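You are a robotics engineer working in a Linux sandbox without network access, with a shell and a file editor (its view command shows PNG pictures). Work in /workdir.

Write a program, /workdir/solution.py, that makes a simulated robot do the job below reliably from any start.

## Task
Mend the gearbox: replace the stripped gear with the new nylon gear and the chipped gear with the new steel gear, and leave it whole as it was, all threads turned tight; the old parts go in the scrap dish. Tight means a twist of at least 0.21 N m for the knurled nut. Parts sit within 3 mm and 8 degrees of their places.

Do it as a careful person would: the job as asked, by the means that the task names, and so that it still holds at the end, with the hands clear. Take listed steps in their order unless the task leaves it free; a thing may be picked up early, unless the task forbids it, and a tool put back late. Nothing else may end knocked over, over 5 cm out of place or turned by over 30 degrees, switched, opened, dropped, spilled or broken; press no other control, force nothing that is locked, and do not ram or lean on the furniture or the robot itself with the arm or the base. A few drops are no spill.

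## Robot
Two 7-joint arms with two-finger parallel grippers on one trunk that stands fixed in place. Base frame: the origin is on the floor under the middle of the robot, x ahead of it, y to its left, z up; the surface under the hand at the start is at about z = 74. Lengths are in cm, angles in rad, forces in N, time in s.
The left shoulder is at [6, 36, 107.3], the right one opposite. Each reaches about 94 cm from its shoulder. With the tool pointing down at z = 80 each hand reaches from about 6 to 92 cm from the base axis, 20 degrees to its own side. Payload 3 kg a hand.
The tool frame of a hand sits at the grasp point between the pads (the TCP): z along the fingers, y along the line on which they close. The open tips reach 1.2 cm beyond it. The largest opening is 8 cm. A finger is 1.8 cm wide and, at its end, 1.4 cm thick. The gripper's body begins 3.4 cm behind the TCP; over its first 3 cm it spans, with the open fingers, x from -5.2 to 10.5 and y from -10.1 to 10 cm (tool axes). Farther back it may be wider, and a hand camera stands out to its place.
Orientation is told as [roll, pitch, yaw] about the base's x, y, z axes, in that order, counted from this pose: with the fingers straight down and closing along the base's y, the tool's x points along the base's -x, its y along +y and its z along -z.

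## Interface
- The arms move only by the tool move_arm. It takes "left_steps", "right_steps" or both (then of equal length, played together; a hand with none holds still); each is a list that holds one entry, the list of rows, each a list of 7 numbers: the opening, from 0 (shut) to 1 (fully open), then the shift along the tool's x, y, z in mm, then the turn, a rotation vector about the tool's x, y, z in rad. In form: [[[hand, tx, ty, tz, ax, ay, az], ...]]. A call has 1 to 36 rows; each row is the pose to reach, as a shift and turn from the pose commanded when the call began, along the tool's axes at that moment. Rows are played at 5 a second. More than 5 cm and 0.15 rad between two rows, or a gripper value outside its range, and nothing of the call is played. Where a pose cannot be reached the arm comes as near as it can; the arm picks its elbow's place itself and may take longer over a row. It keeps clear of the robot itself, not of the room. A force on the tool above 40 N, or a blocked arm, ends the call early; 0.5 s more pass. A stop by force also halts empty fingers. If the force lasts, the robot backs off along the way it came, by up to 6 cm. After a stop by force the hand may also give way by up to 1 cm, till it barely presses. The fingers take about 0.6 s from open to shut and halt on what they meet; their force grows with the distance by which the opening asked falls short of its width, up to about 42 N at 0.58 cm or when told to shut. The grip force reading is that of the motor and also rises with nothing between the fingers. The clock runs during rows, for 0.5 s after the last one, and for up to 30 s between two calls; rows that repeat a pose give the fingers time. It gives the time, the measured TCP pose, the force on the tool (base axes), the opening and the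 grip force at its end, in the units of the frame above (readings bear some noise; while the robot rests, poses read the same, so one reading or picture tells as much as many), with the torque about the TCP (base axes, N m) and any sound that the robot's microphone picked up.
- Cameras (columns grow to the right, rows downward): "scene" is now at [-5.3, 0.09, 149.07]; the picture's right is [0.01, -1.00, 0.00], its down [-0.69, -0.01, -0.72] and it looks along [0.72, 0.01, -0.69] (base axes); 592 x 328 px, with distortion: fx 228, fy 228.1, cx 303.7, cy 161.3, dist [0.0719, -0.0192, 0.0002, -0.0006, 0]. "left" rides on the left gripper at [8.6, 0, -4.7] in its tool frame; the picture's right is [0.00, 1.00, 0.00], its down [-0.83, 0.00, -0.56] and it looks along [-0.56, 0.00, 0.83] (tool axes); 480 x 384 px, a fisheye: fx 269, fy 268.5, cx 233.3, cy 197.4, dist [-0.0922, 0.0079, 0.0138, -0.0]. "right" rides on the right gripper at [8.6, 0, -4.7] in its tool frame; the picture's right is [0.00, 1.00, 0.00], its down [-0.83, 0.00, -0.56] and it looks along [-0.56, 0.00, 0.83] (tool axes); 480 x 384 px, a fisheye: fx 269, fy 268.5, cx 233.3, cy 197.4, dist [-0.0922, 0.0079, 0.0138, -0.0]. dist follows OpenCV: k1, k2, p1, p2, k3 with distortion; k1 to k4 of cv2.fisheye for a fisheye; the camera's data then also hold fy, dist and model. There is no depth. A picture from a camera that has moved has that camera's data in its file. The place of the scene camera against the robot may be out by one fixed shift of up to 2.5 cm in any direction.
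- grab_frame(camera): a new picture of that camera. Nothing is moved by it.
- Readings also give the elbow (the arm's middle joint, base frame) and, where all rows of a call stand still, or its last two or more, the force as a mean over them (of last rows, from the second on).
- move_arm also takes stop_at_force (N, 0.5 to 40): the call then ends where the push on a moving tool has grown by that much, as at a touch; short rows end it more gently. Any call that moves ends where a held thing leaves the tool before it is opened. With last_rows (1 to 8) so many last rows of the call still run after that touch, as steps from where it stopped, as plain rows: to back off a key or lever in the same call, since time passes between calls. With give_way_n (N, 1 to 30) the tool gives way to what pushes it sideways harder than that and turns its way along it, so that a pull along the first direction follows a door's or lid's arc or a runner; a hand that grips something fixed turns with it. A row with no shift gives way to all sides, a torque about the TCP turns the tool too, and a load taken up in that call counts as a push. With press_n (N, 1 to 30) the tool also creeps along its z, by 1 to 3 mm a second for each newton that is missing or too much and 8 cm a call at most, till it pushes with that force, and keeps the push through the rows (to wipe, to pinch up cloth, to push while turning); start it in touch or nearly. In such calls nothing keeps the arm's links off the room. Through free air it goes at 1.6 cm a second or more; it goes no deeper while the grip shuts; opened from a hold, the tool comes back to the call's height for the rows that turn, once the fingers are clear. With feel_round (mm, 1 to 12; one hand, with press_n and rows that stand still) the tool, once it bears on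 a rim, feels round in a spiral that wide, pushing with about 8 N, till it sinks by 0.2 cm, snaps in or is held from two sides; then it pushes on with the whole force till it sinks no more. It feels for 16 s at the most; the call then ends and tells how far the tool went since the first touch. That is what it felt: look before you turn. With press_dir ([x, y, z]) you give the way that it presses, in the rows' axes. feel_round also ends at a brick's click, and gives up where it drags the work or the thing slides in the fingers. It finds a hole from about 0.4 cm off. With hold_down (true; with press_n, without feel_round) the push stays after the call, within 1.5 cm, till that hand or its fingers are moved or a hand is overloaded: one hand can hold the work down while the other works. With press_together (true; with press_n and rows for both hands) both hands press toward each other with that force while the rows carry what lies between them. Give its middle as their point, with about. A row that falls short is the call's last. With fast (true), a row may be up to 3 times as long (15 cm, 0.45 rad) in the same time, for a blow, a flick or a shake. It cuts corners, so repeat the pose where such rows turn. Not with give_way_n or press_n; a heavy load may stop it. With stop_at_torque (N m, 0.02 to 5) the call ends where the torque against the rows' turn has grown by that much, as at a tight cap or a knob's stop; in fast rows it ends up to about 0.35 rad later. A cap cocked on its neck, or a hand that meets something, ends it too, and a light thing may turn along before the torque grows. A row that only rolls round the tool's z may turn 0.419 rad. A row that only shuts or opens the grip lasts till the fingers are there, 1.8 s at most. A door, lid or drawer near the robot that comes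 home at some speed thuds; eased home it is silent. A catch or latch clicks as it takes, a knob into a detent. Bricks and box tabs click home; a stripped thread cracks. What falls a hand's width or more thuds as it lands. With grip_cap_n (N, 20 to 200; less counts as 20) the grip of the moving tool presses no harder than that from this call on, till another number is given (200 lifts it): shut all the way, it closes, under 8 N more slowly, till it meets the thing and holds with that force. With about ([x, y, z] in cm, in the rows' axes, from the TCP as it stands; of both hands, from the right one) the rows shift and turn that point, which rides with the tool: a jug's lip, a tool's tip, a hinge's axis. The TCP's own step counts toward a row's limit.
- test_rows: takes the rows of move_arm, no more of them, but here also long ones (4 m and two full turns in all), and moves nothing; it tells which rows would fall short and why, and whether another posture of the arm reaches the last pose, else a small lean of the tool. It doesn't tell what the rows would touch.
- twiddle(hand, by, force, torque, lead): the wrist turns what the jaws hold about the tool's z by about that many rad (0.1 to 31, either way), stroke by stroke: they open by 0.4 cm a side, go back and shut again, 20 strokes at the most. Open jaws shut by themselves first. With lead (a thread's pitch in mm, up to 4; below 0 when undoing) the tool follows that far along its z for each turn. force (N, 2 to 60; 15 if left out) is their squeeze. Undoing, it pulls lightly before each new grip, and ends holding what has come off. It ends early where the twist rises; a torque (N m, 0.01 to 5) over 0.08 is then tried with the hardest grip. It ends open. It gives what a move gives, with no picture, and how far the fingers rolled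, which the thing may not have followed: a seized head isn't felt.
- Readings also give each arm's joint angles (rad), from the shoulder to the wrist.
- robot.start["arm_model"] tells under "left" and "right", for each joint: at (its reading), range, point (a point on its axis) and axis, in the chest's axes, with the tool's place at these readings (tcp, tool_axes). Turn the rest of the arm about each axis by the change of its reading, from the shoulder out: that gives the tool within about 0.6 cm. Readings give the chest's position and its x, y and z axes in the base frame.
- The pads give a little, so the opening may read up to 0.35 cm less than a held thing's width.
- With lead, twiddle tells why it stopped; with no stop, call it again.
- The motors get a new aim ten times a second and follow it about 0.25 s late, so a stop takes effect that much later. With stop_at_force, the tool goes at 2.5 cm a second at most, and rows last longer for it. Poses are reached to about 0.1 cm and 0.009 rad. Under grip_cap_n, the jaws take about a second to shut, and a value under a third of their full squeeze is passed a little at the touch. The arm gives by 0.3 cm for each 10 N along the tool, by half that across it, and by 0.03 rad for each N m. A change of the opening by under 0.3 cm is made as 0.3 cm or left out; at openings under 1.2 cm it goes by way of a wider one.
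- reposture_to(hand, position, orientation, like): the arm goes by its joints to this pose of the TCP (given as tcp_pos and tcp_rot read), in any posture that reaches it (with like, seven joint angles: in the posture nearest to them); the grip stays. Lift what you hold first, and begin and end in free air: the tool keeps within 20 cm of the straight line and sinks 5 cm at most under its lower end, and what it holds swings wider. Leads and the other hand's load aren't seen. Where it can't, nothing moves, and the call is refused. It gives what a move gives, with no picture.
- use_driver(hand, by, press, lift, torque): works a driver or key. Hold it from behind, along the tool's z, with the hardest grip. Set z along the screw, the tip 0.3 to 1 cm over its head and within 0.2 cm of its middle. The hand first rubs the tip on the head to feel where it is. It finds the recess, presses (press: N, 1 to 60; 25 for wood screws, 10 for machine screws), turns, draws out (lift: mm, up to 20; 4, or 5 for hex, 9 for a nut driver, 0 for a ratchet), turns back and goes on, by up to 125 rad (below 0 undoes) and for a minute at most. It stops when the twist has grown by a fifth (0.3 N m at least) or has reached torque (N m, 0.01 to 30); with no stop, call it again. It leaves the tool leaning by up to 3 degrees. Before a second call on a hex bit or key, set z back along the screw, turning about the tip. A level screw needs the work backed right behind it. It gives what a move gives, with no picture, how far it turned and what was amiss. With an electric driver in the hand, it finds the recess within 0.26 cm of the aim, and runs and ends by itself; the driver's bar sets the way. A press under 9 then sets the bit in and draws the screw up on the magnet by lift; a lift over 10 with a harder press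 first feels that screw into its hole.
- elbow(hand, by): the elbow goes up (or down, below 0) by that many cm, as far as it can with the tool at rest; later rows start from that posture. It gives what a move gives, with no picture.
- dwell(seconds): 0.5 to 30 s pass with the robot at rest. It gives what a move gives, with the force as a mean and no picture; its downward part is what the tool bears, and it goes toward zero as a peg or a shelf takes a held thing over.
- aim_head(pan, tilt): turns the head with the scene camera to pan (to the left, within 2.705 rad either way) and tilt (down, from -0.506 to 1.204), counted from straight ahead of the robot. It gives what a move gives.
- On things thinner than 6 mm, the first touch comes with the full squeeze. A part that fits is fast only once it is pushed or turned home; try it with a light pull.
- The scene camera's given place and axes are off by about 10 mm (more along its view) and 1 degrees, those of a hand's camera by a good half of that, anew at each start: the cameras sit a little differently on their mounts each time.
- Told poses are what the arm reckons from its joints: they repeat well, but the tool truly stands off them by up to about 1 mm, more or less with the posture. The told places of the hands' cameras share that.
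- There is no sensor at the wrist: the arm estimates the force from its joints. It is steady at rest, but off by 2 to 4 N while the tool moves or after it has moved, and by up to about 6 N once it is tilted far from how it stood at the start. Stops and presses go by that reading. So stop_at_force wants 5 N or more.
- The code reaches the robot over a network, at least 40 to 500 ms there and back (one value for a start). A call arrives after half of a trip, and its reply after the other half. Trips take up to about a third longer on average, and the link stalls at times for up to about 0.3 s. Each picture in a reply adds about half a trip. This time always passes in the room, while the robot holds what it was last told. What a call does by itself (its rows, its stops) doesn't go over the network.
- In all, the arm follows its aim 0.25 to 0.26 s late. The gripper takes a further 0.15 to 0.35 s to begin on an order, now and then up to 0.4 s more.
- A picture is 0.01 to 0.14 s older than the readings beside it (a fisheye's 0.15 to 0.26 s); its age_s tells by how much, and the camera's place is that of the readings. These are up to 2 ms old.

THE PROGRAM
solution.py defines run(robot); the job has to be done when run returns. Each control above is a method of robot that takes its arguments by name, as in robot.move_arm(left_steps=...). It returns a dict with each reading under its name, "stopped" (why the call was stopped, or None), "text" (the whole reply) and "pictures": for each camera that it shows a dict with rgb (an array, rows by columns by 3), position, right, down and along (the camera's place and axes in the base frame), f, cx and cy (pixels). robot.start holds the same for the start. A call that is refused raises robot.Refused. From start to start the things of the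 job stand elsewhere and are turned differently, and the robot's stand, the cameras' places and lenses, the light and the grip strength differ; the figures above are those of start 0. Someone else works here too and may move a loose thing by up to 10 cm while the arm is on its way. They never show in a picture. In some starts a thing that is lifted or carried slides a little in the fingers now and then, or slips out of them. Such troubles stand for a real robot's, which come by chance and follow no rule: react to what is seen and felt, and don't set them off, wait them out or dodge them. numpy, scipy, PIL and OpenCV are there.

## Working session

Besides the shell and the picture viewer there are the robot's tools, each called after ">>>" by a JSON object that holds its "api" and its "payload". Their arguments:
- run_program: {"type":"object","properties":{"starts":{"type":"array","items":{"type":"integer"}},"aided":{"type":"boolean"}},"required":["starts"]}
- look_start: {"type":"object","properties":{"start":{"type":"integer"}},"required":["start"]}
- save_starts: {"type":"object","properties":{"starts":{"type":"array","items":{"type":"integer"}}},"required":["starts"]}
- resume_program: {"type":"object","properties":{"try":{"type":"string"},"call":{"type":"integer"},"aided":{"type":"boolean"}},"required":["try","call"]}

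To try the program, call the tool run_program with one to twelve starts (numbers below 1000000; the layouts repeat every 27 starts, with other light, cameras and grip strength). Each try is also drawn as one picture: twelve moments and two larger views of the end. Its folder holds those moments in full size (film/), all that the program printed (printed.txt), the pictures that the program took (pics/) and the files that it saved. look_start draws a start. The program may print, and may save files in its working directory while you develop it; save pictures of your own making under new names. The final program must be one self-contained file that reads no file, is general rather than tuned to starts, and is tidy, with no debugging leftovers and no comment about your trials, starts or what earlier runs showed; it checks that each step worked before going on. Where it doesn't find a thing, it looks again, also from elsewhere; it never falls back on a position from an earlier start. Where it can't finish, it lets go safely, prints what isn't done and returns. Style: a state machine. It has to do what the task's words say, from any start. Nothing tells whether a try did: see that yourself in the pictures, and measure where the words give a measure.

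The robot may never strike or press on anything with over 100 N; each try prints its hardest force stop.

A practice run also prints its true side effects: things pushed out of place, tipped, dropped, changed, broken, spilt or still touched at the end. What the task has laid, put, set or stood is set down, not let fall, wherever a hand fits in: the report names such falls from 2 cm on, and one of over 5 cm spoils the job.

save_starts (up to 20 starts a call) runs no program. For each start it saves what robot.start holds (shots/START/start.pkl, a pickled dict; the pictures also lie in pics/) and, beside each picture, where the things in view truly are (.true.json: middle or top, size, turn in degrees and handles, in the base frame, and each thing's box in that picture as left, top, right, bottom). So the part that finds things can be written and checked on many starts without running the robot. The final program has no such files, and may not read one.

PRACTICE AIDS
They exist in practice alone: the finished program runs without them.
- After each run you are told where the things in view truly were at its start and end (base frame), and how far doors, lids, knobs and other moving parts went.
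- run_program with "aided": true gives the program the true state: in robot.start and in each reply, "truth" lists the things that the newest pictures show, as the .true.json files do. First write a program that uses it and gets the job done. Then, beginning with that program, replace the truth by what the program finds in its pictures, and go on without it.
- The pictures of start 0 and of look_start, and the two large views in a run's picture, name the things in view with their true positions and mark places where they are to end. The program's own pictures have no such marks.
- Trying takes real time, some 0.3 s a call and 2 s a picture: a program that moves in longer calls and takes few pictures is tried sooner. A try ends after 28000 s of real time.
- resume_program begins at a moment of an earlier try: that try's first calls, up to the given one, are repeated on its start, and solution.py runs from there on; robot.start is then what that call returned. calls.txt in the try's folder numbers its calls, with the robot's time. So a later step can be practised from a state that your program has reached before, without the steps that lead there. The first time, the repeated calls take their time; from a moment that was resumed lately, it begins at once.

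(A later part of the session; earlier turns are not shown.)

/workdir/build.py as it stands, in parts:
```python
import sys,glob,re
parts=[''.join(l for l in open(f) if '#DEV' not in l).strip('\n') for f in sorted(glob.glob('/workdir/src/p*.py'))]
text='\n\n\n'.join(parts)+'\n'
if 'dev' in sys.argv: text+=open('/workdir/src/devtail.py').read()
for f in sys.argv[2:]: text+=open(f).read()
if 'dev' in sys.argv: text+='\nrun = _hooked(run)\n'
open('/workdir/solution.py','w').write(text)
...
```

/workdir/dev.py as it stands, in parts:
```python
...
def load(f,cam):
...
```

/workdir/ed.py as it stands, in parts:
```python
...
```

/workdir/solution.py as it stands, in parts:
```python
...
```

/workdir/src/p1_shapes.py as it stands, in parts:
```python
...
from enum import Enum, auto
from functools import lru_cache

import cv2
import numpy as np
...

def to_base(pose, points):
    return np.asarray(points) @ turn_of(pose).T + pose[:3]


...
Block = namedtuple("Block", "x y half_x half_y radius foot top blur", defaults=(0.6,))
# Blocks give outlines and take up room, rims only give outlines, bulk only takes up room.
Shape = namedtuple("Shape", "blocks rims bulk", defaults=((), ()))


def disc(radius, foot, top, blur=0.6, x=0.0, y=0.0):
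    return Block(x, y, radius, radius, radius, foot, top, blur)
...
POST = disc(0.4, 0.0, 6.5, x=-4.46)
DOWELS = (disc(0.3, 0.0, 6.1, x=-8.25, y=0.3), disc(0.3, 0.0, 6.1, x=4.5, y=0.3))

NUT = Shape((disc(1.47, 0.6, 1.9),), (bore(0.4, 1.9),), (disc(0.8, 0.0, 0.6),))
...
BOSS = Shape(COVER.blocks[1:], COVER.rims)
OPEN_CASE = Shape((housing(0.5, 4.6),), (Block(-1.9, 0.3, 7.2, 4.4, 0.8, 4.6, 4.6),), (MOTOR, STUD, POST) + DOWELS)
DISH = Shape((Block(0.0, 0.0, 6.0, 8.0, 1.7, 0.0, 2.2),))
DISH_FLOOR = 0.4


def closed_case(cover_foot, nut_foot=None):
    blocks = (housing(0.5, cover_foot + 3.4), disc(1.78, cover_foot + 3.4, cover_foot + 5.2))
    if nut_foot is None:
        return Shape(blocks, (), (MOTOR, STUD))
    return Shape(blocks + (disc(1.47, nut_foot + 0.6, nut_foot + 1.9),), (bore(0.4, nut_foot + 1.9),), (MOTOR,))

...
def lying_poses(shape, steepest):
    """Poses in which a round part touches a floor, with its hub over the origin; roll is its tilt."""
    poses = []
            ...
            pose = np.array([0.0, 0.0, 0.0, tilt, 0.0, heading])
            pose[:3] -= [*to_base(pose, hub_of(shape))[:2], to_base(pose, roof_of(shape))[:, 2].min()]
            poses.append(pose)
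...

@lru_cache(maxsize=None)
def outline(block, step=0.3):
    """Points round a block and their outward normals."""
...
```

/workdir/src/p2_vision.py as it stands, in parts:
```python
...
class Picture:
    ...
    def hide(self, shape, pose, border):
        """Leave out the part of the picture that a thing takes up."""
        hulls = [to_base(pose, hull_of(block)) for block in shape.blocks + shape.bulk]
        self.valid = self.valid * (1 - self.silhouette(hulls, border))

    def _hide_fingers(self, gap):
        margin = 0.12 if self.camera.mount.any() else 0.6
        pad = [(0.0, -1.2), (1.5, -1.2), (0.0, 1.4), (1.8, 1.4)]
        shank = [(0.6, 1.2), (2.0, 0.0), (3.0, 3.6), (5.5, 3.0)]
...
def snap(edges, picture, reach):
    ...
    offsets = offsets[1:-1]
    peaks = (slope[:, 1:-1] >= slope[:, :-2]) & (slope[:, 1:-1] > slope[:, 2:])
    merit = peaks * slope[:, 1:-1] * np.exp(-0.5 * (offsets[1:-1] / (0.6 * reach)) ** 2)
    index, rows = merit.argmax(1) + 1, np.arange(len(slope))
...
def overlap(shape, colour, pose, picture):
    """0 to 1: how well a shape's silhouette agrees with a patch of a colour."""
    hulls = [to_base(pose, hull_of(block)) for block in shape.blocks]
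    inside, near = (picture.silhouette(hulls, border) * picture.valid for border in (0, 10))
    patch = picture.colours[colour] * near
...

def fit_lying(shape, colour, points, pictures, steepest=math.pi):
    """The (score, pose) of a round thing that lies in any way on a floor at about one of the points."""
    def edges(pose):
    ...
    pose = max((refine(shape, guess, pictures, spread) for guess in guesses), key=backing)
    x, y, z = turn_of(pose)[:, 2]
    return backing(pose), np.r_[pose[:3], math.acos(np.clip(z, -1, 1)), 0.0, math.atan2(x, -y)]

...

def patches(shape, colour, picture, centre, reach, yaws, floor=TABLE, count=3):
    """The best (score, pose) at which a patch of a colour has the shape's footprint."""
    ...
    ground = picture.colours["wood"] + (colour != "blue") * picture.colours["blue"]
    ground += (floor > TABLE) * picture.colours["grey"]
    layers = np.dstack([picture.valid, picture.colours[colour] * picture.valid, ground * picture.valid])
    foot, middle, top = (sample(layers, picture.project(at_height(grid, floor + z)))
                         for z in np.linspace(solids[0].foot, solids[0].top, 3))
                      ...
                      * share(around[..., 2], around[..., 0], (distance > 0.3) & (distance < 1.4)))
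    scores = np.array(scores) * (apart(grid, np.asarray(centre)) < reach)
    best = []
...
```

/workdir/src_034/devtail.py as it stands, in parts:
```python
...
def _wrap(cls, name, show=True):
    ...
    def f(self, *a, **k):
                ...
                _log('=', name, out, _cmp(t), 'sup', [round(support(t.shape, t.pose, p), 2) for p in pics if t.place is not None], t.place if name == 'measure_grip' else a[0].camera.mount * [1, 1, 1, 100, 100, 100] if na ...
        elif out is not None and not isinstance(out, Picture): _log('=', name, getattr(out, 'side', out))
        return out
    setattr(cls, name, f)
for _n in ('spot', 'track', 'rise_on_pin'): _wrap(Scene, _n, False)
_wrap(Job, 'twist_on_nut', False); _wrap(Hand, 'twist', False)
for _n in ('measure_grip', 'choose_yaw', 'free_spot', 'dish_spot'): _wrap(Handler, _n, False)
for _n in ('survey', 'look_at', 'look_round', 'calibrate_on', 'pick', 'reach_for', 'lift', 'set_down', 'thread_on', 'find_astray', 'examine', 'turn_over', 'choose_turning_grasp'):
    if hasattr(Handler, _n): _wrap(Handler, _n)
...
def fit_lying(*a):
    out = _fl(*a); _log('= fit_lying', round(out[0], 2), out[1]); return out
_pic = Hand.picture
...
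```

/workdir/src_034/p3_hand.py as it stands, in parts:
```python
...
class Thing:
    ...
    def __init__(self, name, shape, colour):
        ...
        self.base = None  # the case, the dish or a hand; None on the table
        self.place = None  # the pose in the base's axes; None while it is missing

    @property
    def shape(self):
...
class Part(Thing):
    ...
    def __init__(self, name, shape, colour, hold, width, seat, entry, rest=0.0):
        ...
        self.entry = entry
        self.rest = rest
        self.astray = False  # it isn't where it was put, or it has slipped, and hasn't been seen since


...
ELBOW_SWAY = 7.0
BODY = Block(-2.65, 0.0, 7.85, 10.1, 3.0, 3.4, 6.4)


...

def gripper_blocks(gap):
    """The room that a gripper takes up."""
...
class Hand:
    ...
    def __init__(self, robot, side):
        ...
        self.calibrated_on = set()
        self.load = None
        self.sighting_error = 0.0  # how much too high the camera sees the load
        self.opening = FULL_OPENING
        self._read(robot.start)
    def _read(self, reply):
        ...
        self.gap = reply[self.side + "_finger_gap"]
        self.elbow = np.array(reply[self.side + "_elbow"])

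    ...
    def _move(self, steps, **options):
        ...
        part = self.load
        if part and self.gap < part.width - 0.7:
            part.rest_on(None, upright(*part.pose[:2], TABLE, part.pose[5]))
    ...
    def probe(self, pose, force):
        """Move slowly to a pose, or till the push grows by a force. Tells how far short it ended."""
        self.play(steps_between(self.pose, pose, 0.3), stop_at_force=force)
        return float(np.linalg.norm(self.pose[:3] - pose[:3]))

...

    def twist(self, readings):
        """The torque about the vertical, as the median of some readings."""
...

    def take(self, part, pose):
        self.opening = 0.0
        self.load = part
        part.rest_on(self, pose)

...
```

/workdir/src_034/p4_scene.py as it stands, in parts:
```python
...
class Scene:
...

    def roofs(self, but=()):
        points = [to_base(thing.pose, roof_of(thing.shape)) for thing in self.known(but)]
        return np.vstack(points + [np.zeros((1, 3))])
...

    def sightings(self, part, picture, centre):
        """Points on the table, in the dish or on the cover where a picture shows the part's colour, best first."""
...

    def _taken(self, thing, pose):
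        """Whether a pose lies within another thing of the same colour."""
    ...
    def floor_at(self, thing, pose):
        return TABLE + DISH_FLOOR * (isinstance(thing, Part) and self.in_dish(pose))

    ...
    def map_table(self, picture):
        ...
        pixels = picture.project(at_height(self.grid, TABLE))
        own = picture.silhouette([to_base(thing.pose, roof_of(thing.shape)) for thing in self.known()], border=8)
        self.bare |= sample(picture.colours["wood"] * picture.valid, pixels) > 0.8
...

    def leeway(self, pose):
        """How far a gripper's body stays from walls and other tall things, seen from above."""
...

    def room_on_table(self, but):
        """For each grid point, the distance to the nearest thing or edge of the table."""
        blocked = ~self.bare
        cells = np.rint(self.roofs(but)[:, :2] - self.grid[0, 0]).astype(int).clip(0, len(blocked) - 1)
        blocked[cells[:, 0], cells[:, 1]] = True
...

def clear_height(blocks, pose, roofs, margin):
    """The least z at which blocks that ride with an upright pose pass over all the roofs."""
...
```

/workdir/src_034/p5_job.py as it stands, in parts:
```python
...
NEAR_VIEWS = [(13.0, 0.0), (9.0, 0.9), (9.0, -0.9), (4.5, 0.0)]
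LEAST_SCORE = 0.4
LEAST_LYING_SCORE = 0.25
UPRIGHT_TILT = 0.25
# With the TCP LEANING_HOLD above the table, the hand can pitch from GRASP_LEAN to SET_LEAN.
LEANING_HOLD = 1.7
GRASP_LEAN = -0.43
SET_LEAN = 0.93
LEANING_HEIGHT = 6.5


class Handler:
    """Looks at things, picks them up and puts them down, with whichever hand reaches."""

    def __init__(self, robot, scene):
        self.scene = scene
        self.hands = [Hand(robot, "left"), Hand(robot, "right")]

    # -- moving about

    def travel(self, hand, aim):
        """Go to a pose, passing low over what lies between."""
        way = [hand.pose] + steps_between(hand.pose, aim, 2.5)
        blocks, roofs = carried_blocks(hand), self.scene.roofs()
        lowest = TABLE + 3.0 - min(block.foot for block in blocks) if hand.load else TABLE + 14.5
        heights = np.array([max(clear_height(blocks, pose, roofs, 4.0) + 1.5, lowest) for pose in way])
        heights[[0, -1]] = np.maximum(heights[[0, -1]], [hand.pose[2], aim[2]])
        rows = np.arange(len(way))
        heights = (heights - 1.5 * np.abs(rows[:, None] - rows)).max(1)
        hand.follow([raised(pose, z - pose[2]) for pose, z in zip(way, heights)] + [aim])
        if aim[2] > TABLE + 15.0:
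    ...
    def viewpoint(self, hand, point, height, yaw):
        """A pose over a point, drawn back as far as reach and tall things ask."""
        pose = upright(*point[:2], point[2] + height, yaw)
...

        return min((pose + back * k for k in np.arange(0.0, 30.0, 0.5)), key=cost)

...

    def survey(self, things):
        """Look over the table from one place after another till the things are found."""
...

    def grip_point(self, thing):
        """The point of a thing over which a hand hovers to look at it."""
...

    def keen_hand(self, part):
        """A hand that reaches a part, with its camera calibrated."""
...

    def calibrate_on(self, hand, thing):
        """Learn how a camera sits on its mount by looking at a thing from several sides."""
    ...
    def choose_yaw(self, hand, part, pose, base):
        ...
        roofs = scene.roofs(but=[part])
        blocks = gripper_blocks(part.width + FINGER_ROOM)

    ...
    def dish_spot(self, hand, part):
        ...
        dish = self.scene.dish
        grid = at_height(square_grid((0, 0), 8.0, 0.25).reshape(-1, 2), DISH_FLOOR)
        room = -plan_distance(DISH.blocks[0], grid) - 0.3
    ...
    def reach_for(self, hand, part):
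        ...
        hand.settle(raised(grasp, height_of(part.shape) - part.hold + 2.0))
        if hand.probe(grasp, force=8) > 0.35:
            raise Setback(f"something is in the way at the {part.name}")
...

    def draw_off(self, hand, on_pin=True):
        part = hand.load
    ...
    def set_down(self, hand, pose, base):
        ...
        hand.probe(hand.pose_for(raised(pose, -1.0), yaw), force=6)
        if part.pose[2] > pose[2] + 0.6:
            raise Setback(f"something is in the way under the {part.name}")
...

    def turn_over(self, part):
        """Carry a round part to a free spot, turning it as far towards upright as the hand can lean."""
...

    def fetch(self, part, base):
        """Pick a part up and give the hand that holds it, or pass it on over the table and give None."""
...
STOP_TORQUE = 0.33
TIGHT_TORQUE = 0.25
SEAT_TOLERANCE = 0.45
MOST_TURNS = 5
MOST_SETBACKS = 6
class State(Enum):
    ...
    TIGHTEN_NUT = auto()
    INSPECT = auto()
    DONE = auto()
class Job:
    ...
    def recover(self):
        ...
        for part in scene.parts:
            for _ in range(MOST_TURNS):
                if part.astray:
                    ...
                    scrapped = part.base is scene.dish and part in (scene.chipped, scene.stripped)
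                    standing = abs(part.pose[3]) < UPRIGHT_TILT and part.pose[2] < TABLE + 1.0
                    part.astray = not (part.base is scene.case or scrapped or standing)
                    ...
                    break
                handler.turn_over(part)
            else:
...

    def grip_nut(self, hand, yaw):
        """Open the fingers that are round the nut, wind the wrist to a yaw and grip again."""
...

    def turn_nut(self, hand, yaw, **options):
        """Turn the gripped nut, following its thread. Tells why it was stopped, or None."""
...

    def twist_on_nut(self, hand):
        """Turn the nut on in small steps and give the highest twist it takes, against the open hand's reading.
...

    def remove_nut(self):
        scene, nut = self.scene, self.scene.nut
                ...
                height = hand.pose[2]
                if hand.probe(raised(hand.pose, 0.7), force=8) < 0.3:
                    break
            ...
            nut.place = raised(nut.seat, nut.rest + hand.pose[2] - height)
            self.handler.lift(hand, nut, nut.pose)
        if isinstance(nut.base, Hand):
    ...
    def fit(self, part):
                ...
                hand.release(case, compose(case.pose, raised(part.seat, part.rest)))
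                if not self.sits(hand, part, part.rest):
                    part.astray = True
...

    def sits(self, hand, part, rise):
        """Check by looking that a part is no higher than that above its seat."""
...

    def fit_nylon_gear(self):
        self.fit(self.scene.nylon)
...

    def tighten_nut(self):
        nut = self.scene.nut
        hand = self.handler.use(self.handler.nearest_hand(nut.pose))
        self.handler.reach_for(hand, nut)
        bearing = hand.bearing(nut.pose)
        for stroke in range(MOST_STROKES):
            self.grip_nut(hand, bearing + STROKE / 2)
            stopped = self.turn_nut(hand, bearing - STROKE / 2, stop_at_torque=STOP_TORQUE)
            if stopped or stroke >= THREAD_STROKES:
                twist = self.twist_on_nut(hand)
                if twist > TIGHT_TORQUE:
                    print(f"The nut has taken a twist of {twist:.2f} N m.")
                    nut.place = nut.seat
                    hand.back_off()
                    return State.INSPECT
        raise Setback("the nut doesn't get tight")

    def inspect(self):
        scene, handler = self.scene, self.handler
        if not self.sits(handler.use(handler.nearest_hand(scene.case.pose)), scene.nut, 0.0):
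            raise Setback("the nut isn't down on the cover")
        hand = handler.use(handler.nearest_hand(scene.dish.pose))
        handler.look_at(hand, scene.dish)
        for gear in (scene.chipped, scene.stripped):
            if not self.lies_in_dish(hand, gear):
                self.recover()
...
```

View /tmp/c.png

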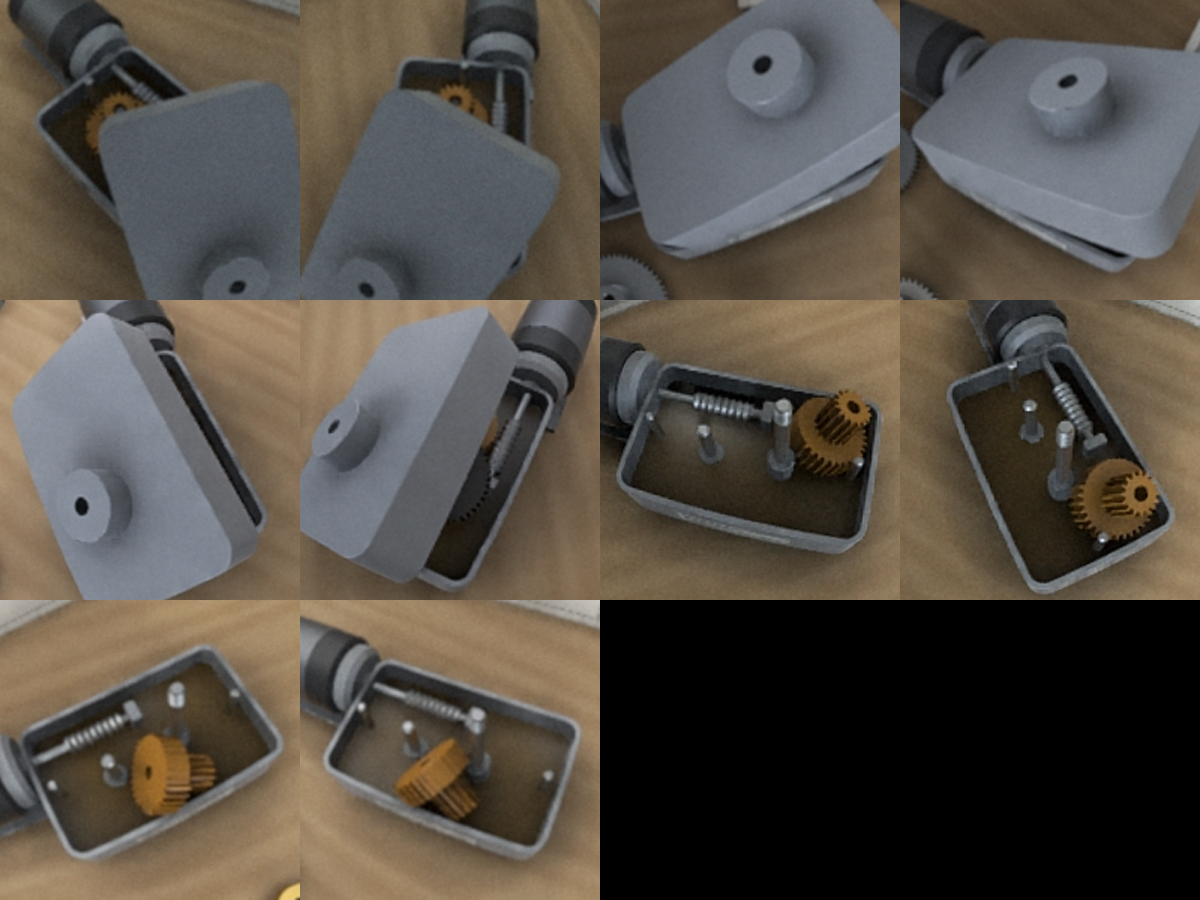

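```bash
cd /workdir; cat > /tmp/edit1.py <<'E'
import sys; sys.path.insert(0,'/workdir')
from ed import *
# ---- p1
sub(1, '''def to_base(pose, points):''', '''def tilt_of(pose):
    return math.acos(min(turn_of(pose)[2, 2], 1.0))


def to_base(pose, points):''')
sub(1, 'math.acos(min(turn_of(pose)[2, 2], 1.0))', 'math.acos(np.clip(turn_of(pose)[2, 2], -1.0, 1.0))')
sub(1, '''# Blocks give outlines and take up room, rims only give outlines, bulk only takes up room.
Shape = namedtuple("Shape", "blocks rims bulk", defaults=((), ()))
''', '''# Blocks give outlines and take up room, rims only give outlines, bulk only takes up room.
# With a floor, the first block is hollow down to that height.
Shape = namedtuple("Shape", "blocks rims bulk floor", defaults=((), (), None))
WALL = 0.4
''')
sub(1, '''DOWELS = (disc(0.3, 0.0, 6.1, x=-8.25, y=0.3), disc(0.3, 0.0, 6.1, x=4.5, y=0.3))
''', '''WORM = Block(-5.0, 2.9, 4.5, 0.8, 0.3, 2.2, 4.5)
COLLAR = disc(0.8, 0.0, 4.7)
DOWELS = (disc(0.3, 0.0, 6.1, x=-8.25, y=0.3), disc(0.3, 0.0, 6.1, x=4.5, y=0.3))
''')
between(1, 'OPEN_CASE = Shape', '\n\n\ndef closed_case', '''OPEN_CASE = Shape((housing(0.5, 4.6),), (Block(-1.9, 0.3, 7.2, 4.4, 0.8, 4.6, 4.6),),
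                  (MOTOR, STUD, POST, WORM, COLLAR) + DOWELS, floor=2.2)
DISH = Shape((Block(0.0, 0.0, 6.0, 8.0, 1.7, 0.0, 2.2),), floor=0.4)''')
sub(1, '''    """Poses in which a round part touches a floor, with its hub over the origin; roll is its tilt."""''',
 '''    """Poses in which a round part touches a floor, with its hub over the origin."""''')
between(1, '@lru_cache(maxsize=None)\ndef roof_of', None, '''def hulls_of(shape, pose):
    return [to_base(pose, hull_of(block)) for block in shape.blocks + shape.bulk]


@lru_cache(maxsize=None)
def skin_of(shape):
    """Points that cover a shape's sides and what is seen of it from above."""
    points = []
    for block in shape.blocks + shape.bulk:
        ring, normal = outline(block, 0.6)
        top = block.top
        if shape.floor and block is shape.blocks[0]:
            ring, top = np.vstack([ring, ring - WALL * normal]), shape.floor
        grid = square_grid(block, max(block.half_x, block.half_y), 1.0)
        points += [at_height(ring, z) for z in np.linspace(block.foot, block.top, 2 + int(block.top - block.foot))]
        points.append(at_height(grid[plan_distance(block, grid) < 0], top))
    return np.vstack(points)
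''')
# ---- p2
between(2, '''        hulls = [to_base(pose, hull_of(block)) for block in shape.blocks + shape.bulk]''', '\n\n    def _hide_fingers', '''        self.valid = self.valid * (1 - self.silhouette(hulls_of(shape, pose), border))''')
sub(2, '''    hulls = [to_base(pose, hull_of(block)) for block in shape.blocks]
    inside, near = (picture.silhouette(hulls, border) * picture.valid for border in (0, 10))''',
'''    inside, near = (picture.silhouette(hulls_of(shape, pose), border) * picture.valid for border in (0, 10))''')
sub(2, '''def fit_lying(shape, colour, points, pictures, steepest=math.pi):
    """The (score, pose) of a round thing that lies in any way on a floor at about one of the points."""''',
'''def fit_lying(shape, colour, points, pictures, steepest):
    """The (edge score, pose) of a round thing that lies, tilted up to steepest, at about one of the points."""''')
sub(2, '''    x, y, z = turn_of(pose)[:, 2]
    return backing(pose), np.r_[pose[:3], math.acos(np.clip(z, -1, 1)), 0.0, math.atan2(x, -y)]''',
'''    x, y, _ = turn_of(pose)[:, 2]
    return edges(pose), np.r_[pose[:3], tilt_of(pose), 0.0, math.atan2(x, -y)]''')
sub(2, '''def patches(shape, colour, picture, centre, reach, yaws, floor=TABLE, count=3):''', '''def patches(shape, colour, picture, centre, reach, yaws):''')
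sub(2, '''    ground += (floor > TABLE) * picture.colours["grey"]
''', '')
sub(2, 'at_height(grid, floor + z)', 'at_height(grid, TABLE + z)')
between(2, '''    scores = np.array(scores) * (apart(grid, np.asarray(centre)) < reach)''', None, '''    return peaks(np.array(scores) * (apart(grid, centre) < reach), grid, yaws, 2.5)


def peaks(scores, grid, yaws, spacing):
    """The three best (score, pose) that lie apart, from a map of scores for each yaw."""
    best = []
    for _ in range(3):
        turn, *index = np.unravel_index(scores.argmax(), scores.shape)
        best.append((float(scores.max()), upright(*grid[tuple(index)], TABLE, yaws[turn])))
        scores[:, apart(grid, best[-1][1]) < spacing] = 0
    return best
''')
sub(2, '''    peaks = (slope[:, 1:-1] >= slope[:, :-2]) & (slope[:, 1:-1] > slope[:, 2:])
    merit = peaks *''', '''    crests = (slope[:, 1:-1] >= slope[:, :-2]) & (slope[:, 1:-1] > slope[:, 2:])
    merit = crests *''')
# ---- p3
sub(3, '''BODY = Block(-2.65, 0.0, 7.85, 10.1, 3.0, 3.4, 6.4)
''', '''# The gripper's body as one block, and as palm, front, camera, bracket and wrist.
BODY = Block(-2.65, 0.0, 7.85, 10.1, 3.0, 3.4, 6.4)
BODY_PIECES = [Block(0.0, 0.0, 2.1, 10.2, 0.5, 3.3, 10.4), Block(4.0, 0.0, 1.2, 1.8, 0.3, 4.3, 10.4),
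               Block(-8.75, 0.0, 1.75, 1.7, 0.3, 3.4, 10.4), Block(-5.0, 0.0, 3.0, 1.7, 0.3, 6.5, 10.4),
               disc(4.6, 10.4, 20.0)]
''')
between(3, 'def gripper_blocks(gap):', '\n\n\nclass Hand', '''def finger_blocks(gap):
    """The room that the fingers take up."""
    pieces = [(0.75, 0.75, -1.2), (1.6, 1.0, 0.3), (2.8, 1.8, 1.8)]
    return [Block(0.0, side * (gap / 2 + out), 1.0, half, 0.2, foot, BODY.foot)
            for side in (-1, 1) for out, half, foot in pieces]''')
sub(3, '''        self.load = None
        self.sighting_error''', '''        self.load = None
        self.load_width = 0.0
        self.sighting_error''')
sub(3, '''        self.elbow = np.array(''', '''        self.twist = reply[self.side + "_ft_torque"][2]
        self.elbow = np.array(''')
sub(3, 'if part and self.gap < part.width - 0.7:', 'if part and self.gap < 0.4 * self.load_width:')
sub(3, '''        self.play(steps_between(self.pose, pose, 0.3), stop_at_force=force)
        return float(np.linalg.norm(self.pose[:3] - pose[:3]))''', '''        way = pose[:3] - self.pose[:3]
        self.play(steps_between(self.pose, pose, 0.3), stop_at_force=force)
        return float((pose[:3] - self.pose[:3]) @ way / max(np.linalg.norm(way), 1e-6))''')
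between(3, '    def twist(self, readings):', '    def take(self', '''    def grip(self, part, width):
        """Shut the fingers on a part, and check that they hold it."""
        self.set_opening(0.0)
        if abs(self.gap - width) > 0.3 + 0.05 * width:
            part.astray = True
            raise Setback(f"the fingers missed the {part.name}")

''')
sub(3, '''        self.opening = 0.0
        self.load = part
        part.rest_on(self, pose)''', '''        self.load, self.load_width = part, self.gap
        part.rest_on(self, pose)''')
# ---- p4
sub(4, '''    def roofs(self, but=()):
        points = [to_base(thing.pose, roof_of(thing.shape)) for thing in self.known(but)]''', '''    def skins(self, but=()):
        points = [to_base(thing.pose, skin_of(thing.shape)) for thing in self.known(but)]''')
between(4, '    def sightings(self', '    def _taken', '''    def sightings(self, part, picture, centre, reach):
        """Points on the table where a picture shows a patch of the part's colour that is no other thing."""
        others = [hull for thing in self.known(but=[part]) for hull in hulls_of(thing.shape, thing.pose)]
        strange = picture.colours[part.colour] * picture.valid * (1 - picture.silhouette(others, border=4))
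        seen = sample(strange, picture.project(at_height(self.grid, TABLE + 1.2)))
        size = part.shape.blocks[0].half_y
        inner, outer = (cv2.GaussianBlur(seen, (0, 0), spread * size) for spread in (0.55, 1.6))
        scores = (inner - outer) * (self._distance_map(self._tall()) > 1.0) * (apart(self.grid, centre) < reach)
        scores *= self.grid[..., 0] > FRONT_EDGE
        return [point for score, point in peaks(scores[None], self.grid, [0.0], 2.0 * size) if score > 0.2]

    def perches(self, part, centre, reach):
        """Points within reach of a centre on which a part could lie: on the table or on other things."""
        skins = self.skins(but=[part])
        grid = square_grid(centre, reach, 4.4)
        points = []
        for point in grid[apart(grid, centre) <= reach]:
            highest = skins[apart(skins, point) < part.shape.blocks[0].half_y, 2].max(initial=TABLE)
            points += [upright(*point, z) for z in np.arange(TABLE, highest + 1.0, 2.2)]
        return points

''')
sub(4, 'DISH_FLOOR * (isinstance', 'DISH.floor * (isinstance')
sub(4, 'to_base(thing.pose, roof_of(thing.shape)) for thing in self.known()], border=8)', 'to_base(thing.pose, skin_of(thing.shape)) for thing in self.known()], border=8)')
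between(4, '    def leeway(self', '    def room_on_table', '''    def _tall(self):
        """Where walls and other tall things stand or hide the table."""
        return cv2.morphologyEx((self.covered & ~self.bare).astype(np.uint8), cv2.MORPH_OPEN, np.ones((5, 5))) > 0

    def leeway(self, pose):
        """How far a gripper's body stays from walls and other tall things, seen from above."""
        cells = to_base(pose, hull_of(BODY))[:, :2] - self.grid[0, 0]
        return float(sample(self._distance_map(self._tall()), cells[:, ::-1]).min())

''')
sub(4, 'self.roofs(but)', 'self.skins(but)')
between(4, 'def clear_height(', None, '''def clear_height(blocks, pose, skins, margin):
    """The least z at which blocks that ride with an upright pose pass over all the skins."""
    local = to_local(upright(*pose[:2], 0.0, pose[5]), skins)
    return max(local[plan_distance(block, local) < margin, 2].max(initial=TABLE) - block.foot for block in blocks)


def fouls(blocks, pose, skins, margin):
    """Whether blocks that ride with any pose, or what lies behind them, come within a margin of the skins."""
    local = to_local(pose, skins)
    return any(((plan_distance(block, local) < margin) & (local[:, 2] > block.foot - margin)).any() for block in blocks)


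def carried_blocks(hand):
    """The room that a hand takes up with its load."""
    blocks = [BODY] + finger_blocks(max(hand.gap, hand.opening))
    if hand.load:
        points = to_base(hand.load.place, skin_of(hand.load.shape))
        blocks.append(disc(np.linalg.norm(points[:, :2], axis=1).max(), points[:, 2].min(), 0.0))
    return blocks
''')
sub(1, 'roof_of(shape))[:, 2].min()', 'skin_of(shape))[:, 2].min()')
# ---- p5
s=open('/workdir/src/p5_job.py').read()
s=s.replace('roofs','skins').replace('roof_of','skin_of').replace('DISH_FLOOR','DISH.floor').replace('gripper_blocks(','[BODY] + finger_blocks(')
open('/workdir/src/p5_job.py','w').write(s)
between(5, 'LEAST_SCORE = 0.4', '\n\n\nclass Handler', '''LEAST_SCORE = 0.4
LEAST_LYING_SCORE = 0.55
UPRIGHT_TILT = 0.25
# With the TCP LEANING_HOLD above the table, the hand can pitch from BACK_LEAN to SET_LEAN.
LEANING_HOLD = 1.7
BACK_LEAN = -0.43
SET_LEAN = 0.93
MOST_LEAN = 0.8
LEANING_HEIGHT = 6.5

# The hand's pose, the part's width between the pads, the pitch at which to set it down and its tilt then.
Grip = namedtuple("Grip", "pose width lean tilt")


def grips_on(part):
    """Ways to grip a part as it lies: across one of its discs, or by a disc's faces at its edge."""
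    grips = []
    for block in (block for block in part.shape.blocks if block.half_x == block.radius):
        middle = to_base(part.pose, [0.0, 0.0, (block.foot + block.top) / 2])
        ways = [(0.0, pitch, back, 2 * block.radius)
                for pitch in np.arange(-24, 24) * math.pi / 24 for back in (0.0, 0.4, 0.8)]
        ways += [(side * math.pi / 2, 0.0, block.radius + 0.3, block.top - block.foot) for side in (-1, 1)]
        for (roll, pitch, back, width), spin in product(ways, np.arange(24) * math.pi / 12):
            turn = turn_of(part.pose) @ turn_of([0.0, 0.0, 0.0, roll, pitch, spin])
            if turn[2, 2] > math.cos(MOST_LEAN):
                lean = np.clip(pitch, BACK_LEAN, SET_LEAN)
                pose = np.r_[middle + back * turn[:, 2], Rotation.from_matrix(turn).as_euler("xyz")]
                grips.append(Grip(pose, width, lean, abs(pitch - lean) + 2 * abs(roll)))
    return grips''')
sub(1, 'from functools import lru_cache\n', 'from functools import lru_cache\nfrom itertools import product\n')
sub(5, '''        return min((pose + back * k for k in np.arange(0.0, 30.0, 0.5)), key=cost)''', '''        view = min((pose + back * k for k in np.arange(0.0, 30.0, 0.5)), key=cost)
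        view[2] = max(view[2], clear_height([BODY] + finger_blocks(FULL_OPENING), view, self.scene.skins(), 1.5) + 1.5)
        return view''')
sub(5, '"""A pose over a point, drawn back as far as reach and tall things ask."""', '"""A pose over a point, drawn back and raised as far as reach and other things ask."""')
between(5, '    def keen_hand(self', '    def calibrate_on', '''    def keen_hand(self, point):
        """A hand that reaches a point, with its camera calibrated and its fingers out of the view."""
        able = [hand for hand in self.hands if self.serves(hand, point)]
        hand = self.use(min(able, key=lambda hand: (not hand.calibrated_on, hand.stretch(point))))
        hand.opening = FULL_OPENING
        if not hand.calibrated_on:
            standing = [thing for thing in self.scene.known() if thing.base is None and not thing.astray]
            self.look_at(hand, min(standing, key=lambda thing: hand.stretch(thing.pose)))
        return hand

    def views_of(self, point, height):
        """Pictures of a point on the table from three sides."""
        for turn in (0.0, 0.9, -0.9):
            hand = self.keen_hand(point)
            self.travel(hand, self.viewpoint(hand, upright(*point[:2], TABLE), height, hand.bearing(point) + turn))
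            yield hand.picture()

    def find_astray(self, part):
        """See where and how a part has come to lie: on its pin, nearby, on another thing or farther off."""
        scene = self.scene
        last, seat = part.pose, compose(scene.case.pose, part.seat)
        pictures = []
        for picture in self.views_of(last, 20.0):
            pictures.append(picture)
            rise = scene.rise_on_pin(part, picture, part.entry - part.seat[2]) if apart(last, seat) < 5.0 else None
            if rise is not None:
                part.rest_on(scene.case, raised(seat, rise))
                return
        if not (self.follow_up(part, pictures, last, 16.0) or self.examine(part, last, 9.0)
                or self.follow_up(part, list(self.views_of(last, 34.0)) + self.far_pictures(FAR_VIEWS[0]), last, 50.0)):
            raise Setback(f"can't find the {part.name}")

    def follow_up(self, part, pictures, centre, reach):
        """Examine each place where the pictures hint at a part. Tells whether it was found."""
        points = []
        for picture in pictures:
            points += [point for point in self.scene.sightings(part, picture, centre, reach)
                       if all(apart(point, other) > 3.0 for other in points)]
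        points.sort(key=lambda point: apart(point, centre))
        return any(self.examine(part, point, 0.0 if is_round(part.shape) else 5.0) for point in points[:5])

    def examine(self, part, point, reach):
        """Look from three sides for a part that lies in any way within reach of a point. Tells whether it is there."""
        scene = self.scene
        points = scene.perches(part, point, reach)
        pictures = list(self.views_of(point, 12.0 if is_round(part.shape) and not reach else 20.0))
        if is_round(part.shape):
            score, pose = fit_lying(all_round(part.shape), part.colour, points, pictures, math.pi)
        else:
            points = [raised(point, BOSS.blocks[0].foot) for point in points]
            score, pose = fit_lying(BOSS, part.colour, points, pictures, math.pi / 3)
            pose = compose(pose, upright(0, 0, 0, part.pose[5] - pose[5]))
        if score < LEAST_LYING_SCORE:
            return False
        hub = to_base(pose, hub_of(part.shape if is_round(part.shape) else BOSS))
        part.rest_on(scene.dish if scene.in_dish(hub) else None, pose)
        if reach:
            return self.examine(part, hub, 0.0)
        floor = scene.floor_at(part, hub)
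        if tilt_of(pose) < UPRIGHT_TILT and abs(pose[2] - floor) < 0.7:
            part.rest_on(part.base, upright(*pose[:2], floor, pose[5]))
            return is_round(part.shape) or scene.spot(part, pictures, pose, 5.0)
        return True

''')
between(5, '    def survey(self, things):', '    def grip_point', '''    def far_pictures(self, view):
        """Pictures of the table from a far view and from home, by each empty hand."""
        x, y, z, yaw = view
        pictures = []
        for hand in self.hands:
            if not hand.load:
                for pose in (upright(x, y * hand.sign, z, yaw * hand.sign), hand.home):
                    self.travel(self.use(hand), pose)
                    pictures.append(hand.picture())
        return pictures

    def survey(self, things):
        """Look over the table from one place after another till the things are found."""
        missing = list(things)
        for view in FAR_VIEWS:
            pictures = self.far_pictures(view)
            missing = [thing for thing in missing if not self.scene.spot(thing, pictures, WORK_CENTRE, WORK_RADIUS)]
            if not missing:
                for picture in pictures:
                    self.scene.map_table(picture)
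                return
        raise Setback("can't find the " + " and the ".join(thing.name for thing in missing))

''')
sub(3, '''        self.rest = rest
        self.astray = False  # it isn't where it was put, or it has slipped, and hasn't been seen since
''', '''        self.rest = rest
''')
sub(3, '''        self.place = None  # the pose in the base's axes; None while it is missing
''', '''        self.place = None  # the pose in the base's axes; None while it is missing
        self.astray = False  # it has slipped, toppled or wasn't where it should be, and hasn't been put right
''')
between(5, '''        if hand.probe(grasp, force=8) > 0.35:''', '    def draw_off', '''        self.close_in(hand, part, grasp)

    def close_in(self, hand, part, grasp):
        if hand.probe(grasp, force=8) > 0.35:
            part.astray = True
            raise Setback(f"something is in the way at the {part.name}")

    def pick(self, hand, part):
        self.reach_for(hand, part)
        hand.grip(part, part.width)
        self.lift(hand, part)

    def lift(self, hand, part):
        """Draw a part that the fingers hold straight up, off its pin if it is on one."""
        on_pin = part.base is self.scene.case
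        hand.take(part)
        part.place[1] = 0.0
        rise, _ = best_rise(part.shape, part.pose, hand.picture(), -1.5, 0.5)
        hand.sighting_error = rise if abs(rise) < 0.3 else 0.0
        self.draw_off(hand, on_pin)

''')
sub(3, '''    def take(self, part, pose):
        self.load, self.load_width = part, self.gap
        part.rest_on(self, pose)''', '''    def take(self, part):
        self.load, self.load_width = part, self.gap
        part.rest_on(self, part.pose)''')
sub(5, 'if part.pose[2] > pose[2] + 0.6:', 'if part.pose[2] > pose[2] + 0.8:')
between(5, '    def turn_over(self', '    def fetch(self', '''    def rescue(self, part):
        """Carry a fallen part to a free spot, turning it as far towards upright as the hand can lean."""
        hand = self.keen_hand(part.pose)
        grip = self.choose_grip(hand, part)
        hand.opening = min(grip.width + FINGER_ROOM + 0.3, FULL_OPENING)
        before = compose(grip.pose, upright(0.0, 0.0, 3.0))
        before[3:] = grip.pose[3:]
        above = self.lean_over(hand, before)
        self.close_in(hand, part, before)
        self.close_in(hand, part, grip.pose)
        hand.grip(part, grip.width)
        hand.take(part)
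        if hand.probe(raised(hand.pose, above[2] - hand.pose[2]), force=20) > 0.8:
            raise Setback(f"the {part.name} is stuck")
        hand.follow([upright(*hand.pose[:3], hand.pose[5])])
        above = self.lean_over(hand, self.choose_leaning_spot(hand, grip.lean))
        hand.let_go()
        hand.follow([above, upright(*above[:3], above[5])])

    def leaning_room(self, pose):
        """A pose raised so far that the hand is free to lean there."""
        skins = self.scene.skins()
        return raised(pose, skins[apart(skins, pose) < 13.0, 2].max(initial=pose[2]) + LEANING_HEIGHT - pose[2])

    def lean_over(self, hand, pose):
        """Go above a leaning pose and lean there; gives the pose reached."""
        above = self.leaning_room(pose)
        self.travel(hand, upright(*above[:3], above[5]))
        hand.straighten_elbow()
        hand.settle(above)
        return above

    def can_lean(self, hand, pose):
        above = self.leaning_room(pose)
        return hand.reaches([upright(*above[:3], above[5]), above, raised(pose, -1.0)])

    def choose_grip(self, hand, part):
        """The grip on a fallen part that has room and turns it farthest towards upright."""
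        scene = self.scene
        own, others = to_base(part.pose, skin_of(part.shape)), scene.skins(but=[part])
        bearing = hand.bearing(part.pose)
        grips = grips_on(part)
        for grip in grips:
            grip.pose[5] = bearing + wrap(grip.pose[5] - bearing)

        def cost(grip):
            lean = tilt_of(grip.pose)
            return (grip.tilt + 0.1 * abs(grip.pose[5] - bearing) + 0.3 * lean + 3.0 * max(0.0, lean + BACK_LEAN)
                    + 0.5 * abs(grip.pose[3]) + 0.2 * grip.pose[2] + 0.5 * max(0.0, 3.0 - scene.leeway(grip.pose)))

        def has_room(grip, margin):
            blocks = BODY_PIECES + finger_blocks(grip.width + 0.7) + finger_blocks(grip.width + FINGER_ROOM + 0.3)
            return (min(to_base(grip.pose, hull_of(block))[:, 2].min() for block in blocks) > TABLE + 0.15
                    and not fouls(blocks, grip.pose, own, 0.25) and not fouls(blocks, grip.pose, others, margin))

        grips = sorted((grip for grip in grips if abs(grip.pose[5] - bearing) < WRIST_LIMIT), key=cost)
        for margin, grip in product((0.5, 0.1), grips):
            if has_room(grip, margin) and self.can_lean(hand, grip.pose):
                return grip
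        raise Setback(f"can't get a grip on the {part.name} as it lies")

    def choose_leaning_spot(self, hand, lean):
        """Where to set the load down leaning: on the hand's own side, with the elbow swung away from walls."""
        x, y = np.moveaxis(self.scene.grid, -1, 0)
        spot = self.free_spot(hand.load, [hand], room=16.0, within=(x > 45.0) & (abs(hand.sign * y - 16.0) < 16.0))
        spot[2] = TABLE + LEANING_HOLD
        blocks, skins = [BODY] + finger_blocks(hand.gap + FINGER_ROOM), self.scene.skins()
        bearing = hand.bearing(spot)
        self.travel(hand, self.leaning_room(upright(*spot[:3], bearing - hand.sign * 0.8)))

        def cost(pose):
            regrasp = np.r_[pose[:4], BACK_LEAN, pose[5]]
            return (abs(abs(pose[5] - bearing) - 1.2) + 100.0 * fouls(blocks, pose, skins, 2.0)
                    + 10.0 * fouls(blocks, regrasp, skins, 1.0))

        poses = [np.array([*spot[:3], 0.0, lean, bearing - hand.sign * turn])
                 for turn in np.linspace(0.0, WRIST_LIMIT, 12)]
        return next((pose for pose in sorted(poses, key=cost) if self.can_lean(hand, pose)),
                    upright(*spot[:3], bearing))

''')
sub(5, 'standing = abs(part.pose[3]) < UPRIGHT_TILT', 'standing = tilt_of(part.pose) < UPRIGHT_TILT')
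sub(5, 'handler.turn_over(part)', 'handler.rescue(part)')
sub(5, 'MOST_TURNS = 5', 'MOST_RESCUES = 7'); sub(5, 'range(MOST_TURNS)', 'range(MOST_RESCUES)')
between(5, '    def grip_nut(self', '    def turn_nut', '''    def wind_round_nut(self, hand, yaw):
        """Open the fingers that are round the nut and wind the wrist to a yaw."""
        nut = self.scene.nut
        hand.set_opening(nut.width + FINGER_ROOM)
        hand.roll_to(yaw)
        hand.settle(upright(*nut.pose[:2], TABLE + nut.seat[2] + TURNING_HOLD, yaw))

    def grip_nut(self, hand, yaw):
        self.wind_round_nut(hand, yaw)
        hand.grip(self.scene.nut, self.scene.nut.width)

''')
between(5, '    def twist_on_nut', '    def remove_nut', '''    def twist_readings(self, hand):
        """The torque after each of some small tightening steps."""
        readings = []
        for _ in range(16):
            self.turn_nut(hand, hand.pose[5] - 0.06)
            readings.append(hand.twist)
        return readings

    def twist_on_nut(self, hand):
        """The twist that the nut takes, against the readings of the same steps with open fingers.

        Single readings scatter, and on a tight nut the twist drops each time the pads slip
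        over a knurl, so the upper quartile is taken.
        """
        yaw = hand.bearing(self.scene.nut.pose) + 0.5
        self.wind_round_nut(hand, yaw)
        idle = np.median(self.twist_readings(hand))
        self.grip_nut(hand, yaw)
        return np.percentile(self.twist_readings(hand), 75) - idle

''')
sub(5, "if hand.probe(raised(hand.pose, 0.7), force=8) < 0.3:", "if hand.probe(raised(hand.pose, 0.7), force=8) < 0.35:")
sub(5, "self.handler.lift(hand, nut, nut.pose)", "self.handler.lift(hand, nut)")
sub(5, "if not self.sits(hand, part, part.rest):", "if not self.sits(hand, part, part.rest + 0.3):")
between(5, '    def sits(self', '    def fit_nylon_gear', '''    def sits(self, hand, part, highest):
        """Check by looking that a part is on its pin, no higher than that above its seat."""
        for turn in (0.0, 0.8, -0.8):
            picture = self.handler.look_at(hand, self.scene.case, hand.bearing(self.scene.case.pose) + turn)
            rise = self.scene.rise_on_pin(part, picture, part.rest + 1.0)
            if rise is not None and rise < highest:
                return True
        return False

''')
between(5, '    def tighten_nut(self', '        hand = handler.use(handler.nearest_hand(scene.dish.pose))', '''    def tighten_nut(self):
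        nut = self.scene.nut
        if nut.base is not self.scene.case:
            return State.START_NUT
        hand = self.handler.use(self.handler.nearest_hand(nut.pose))
        self.handler.reach_for(hand, nut)
        bearing = hand.bearing(nut.pose)
        for stroke in range(MOST_STROKES):
            self.grip_nut(hand, bearing + STROKE / 2)
            stopped = self.turn_nut(hand, bearing - STROKE / 2, stop_at_torque=STOP_TORQUE)
            twist = self.twist_on_nut(hand) if stopped or stroke >= THREAD_STROKES else 0.0
            if twist > TIGHT_TORQUE:
                break
        else:
            raise Setback("the nut doesn't get tight")
        hand.back_off()
        nut.place = nut.seat
        if not self.sits(hand, nut, 0.17):
            raise Setback("the nut isn't down on the cover")
        print(f"The nut has taken a twist of {twist:.2f} N m.")
        return State.CHECK_SCRAP

    def check_scrap(self):
        scene, handler = self.scene, self.handler
''')
sub(5, '    INSPECT = auto()', '    CHECK_SCRAP = auto()')
sub(5, 'TIGHT_TORQUE = 0.25', 'TIGHT_TORQUE = 0.26')
# ---- dev hooks
sub('d', "_wrap(Job, 'twist_on_nut', False); _wrap(Hand, 'twist', False)", "_wrap(Job, 'twist_on_nut', False); _wrap(Job, 'twist_readings', False); _wrap(Scene, 'sightings', False)")
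sub('d', "'turn_over', 'choose_turning_grasp'", "'rescue', 'choose_grip'")
sub('d', "out = _fl(*a); _log('= fit_lying', round(out[0], 2), out[1]); return out", "out = _fl(*a); _log('= fit_lying', round(out[0], 2), out[1], len(a[2]), 'seeds'); return out")
sub('d', "elif out is not None and not isinstance(out, Picture): _log('=', name, getattr(out, 'side', out))", "elif out is not None and not isinstance(out, Picture): _log('=', name, getattr(out, 'side', out))\n        if name in ('find_astray', 'lift'): _log('  is', _cmp(things[0]), a[0].sighting_error if name == 'lift' else '')")
E
python3 /tmp/edit1.py && python3 build.py dev && python3 -m pyflakes solution.py 2>/dev/null | head; grep -n "roof\|DISH_FLOOR\|gripper_blocks\|GRASP_LEAN" solution.py
```

```text
1805 lines
```

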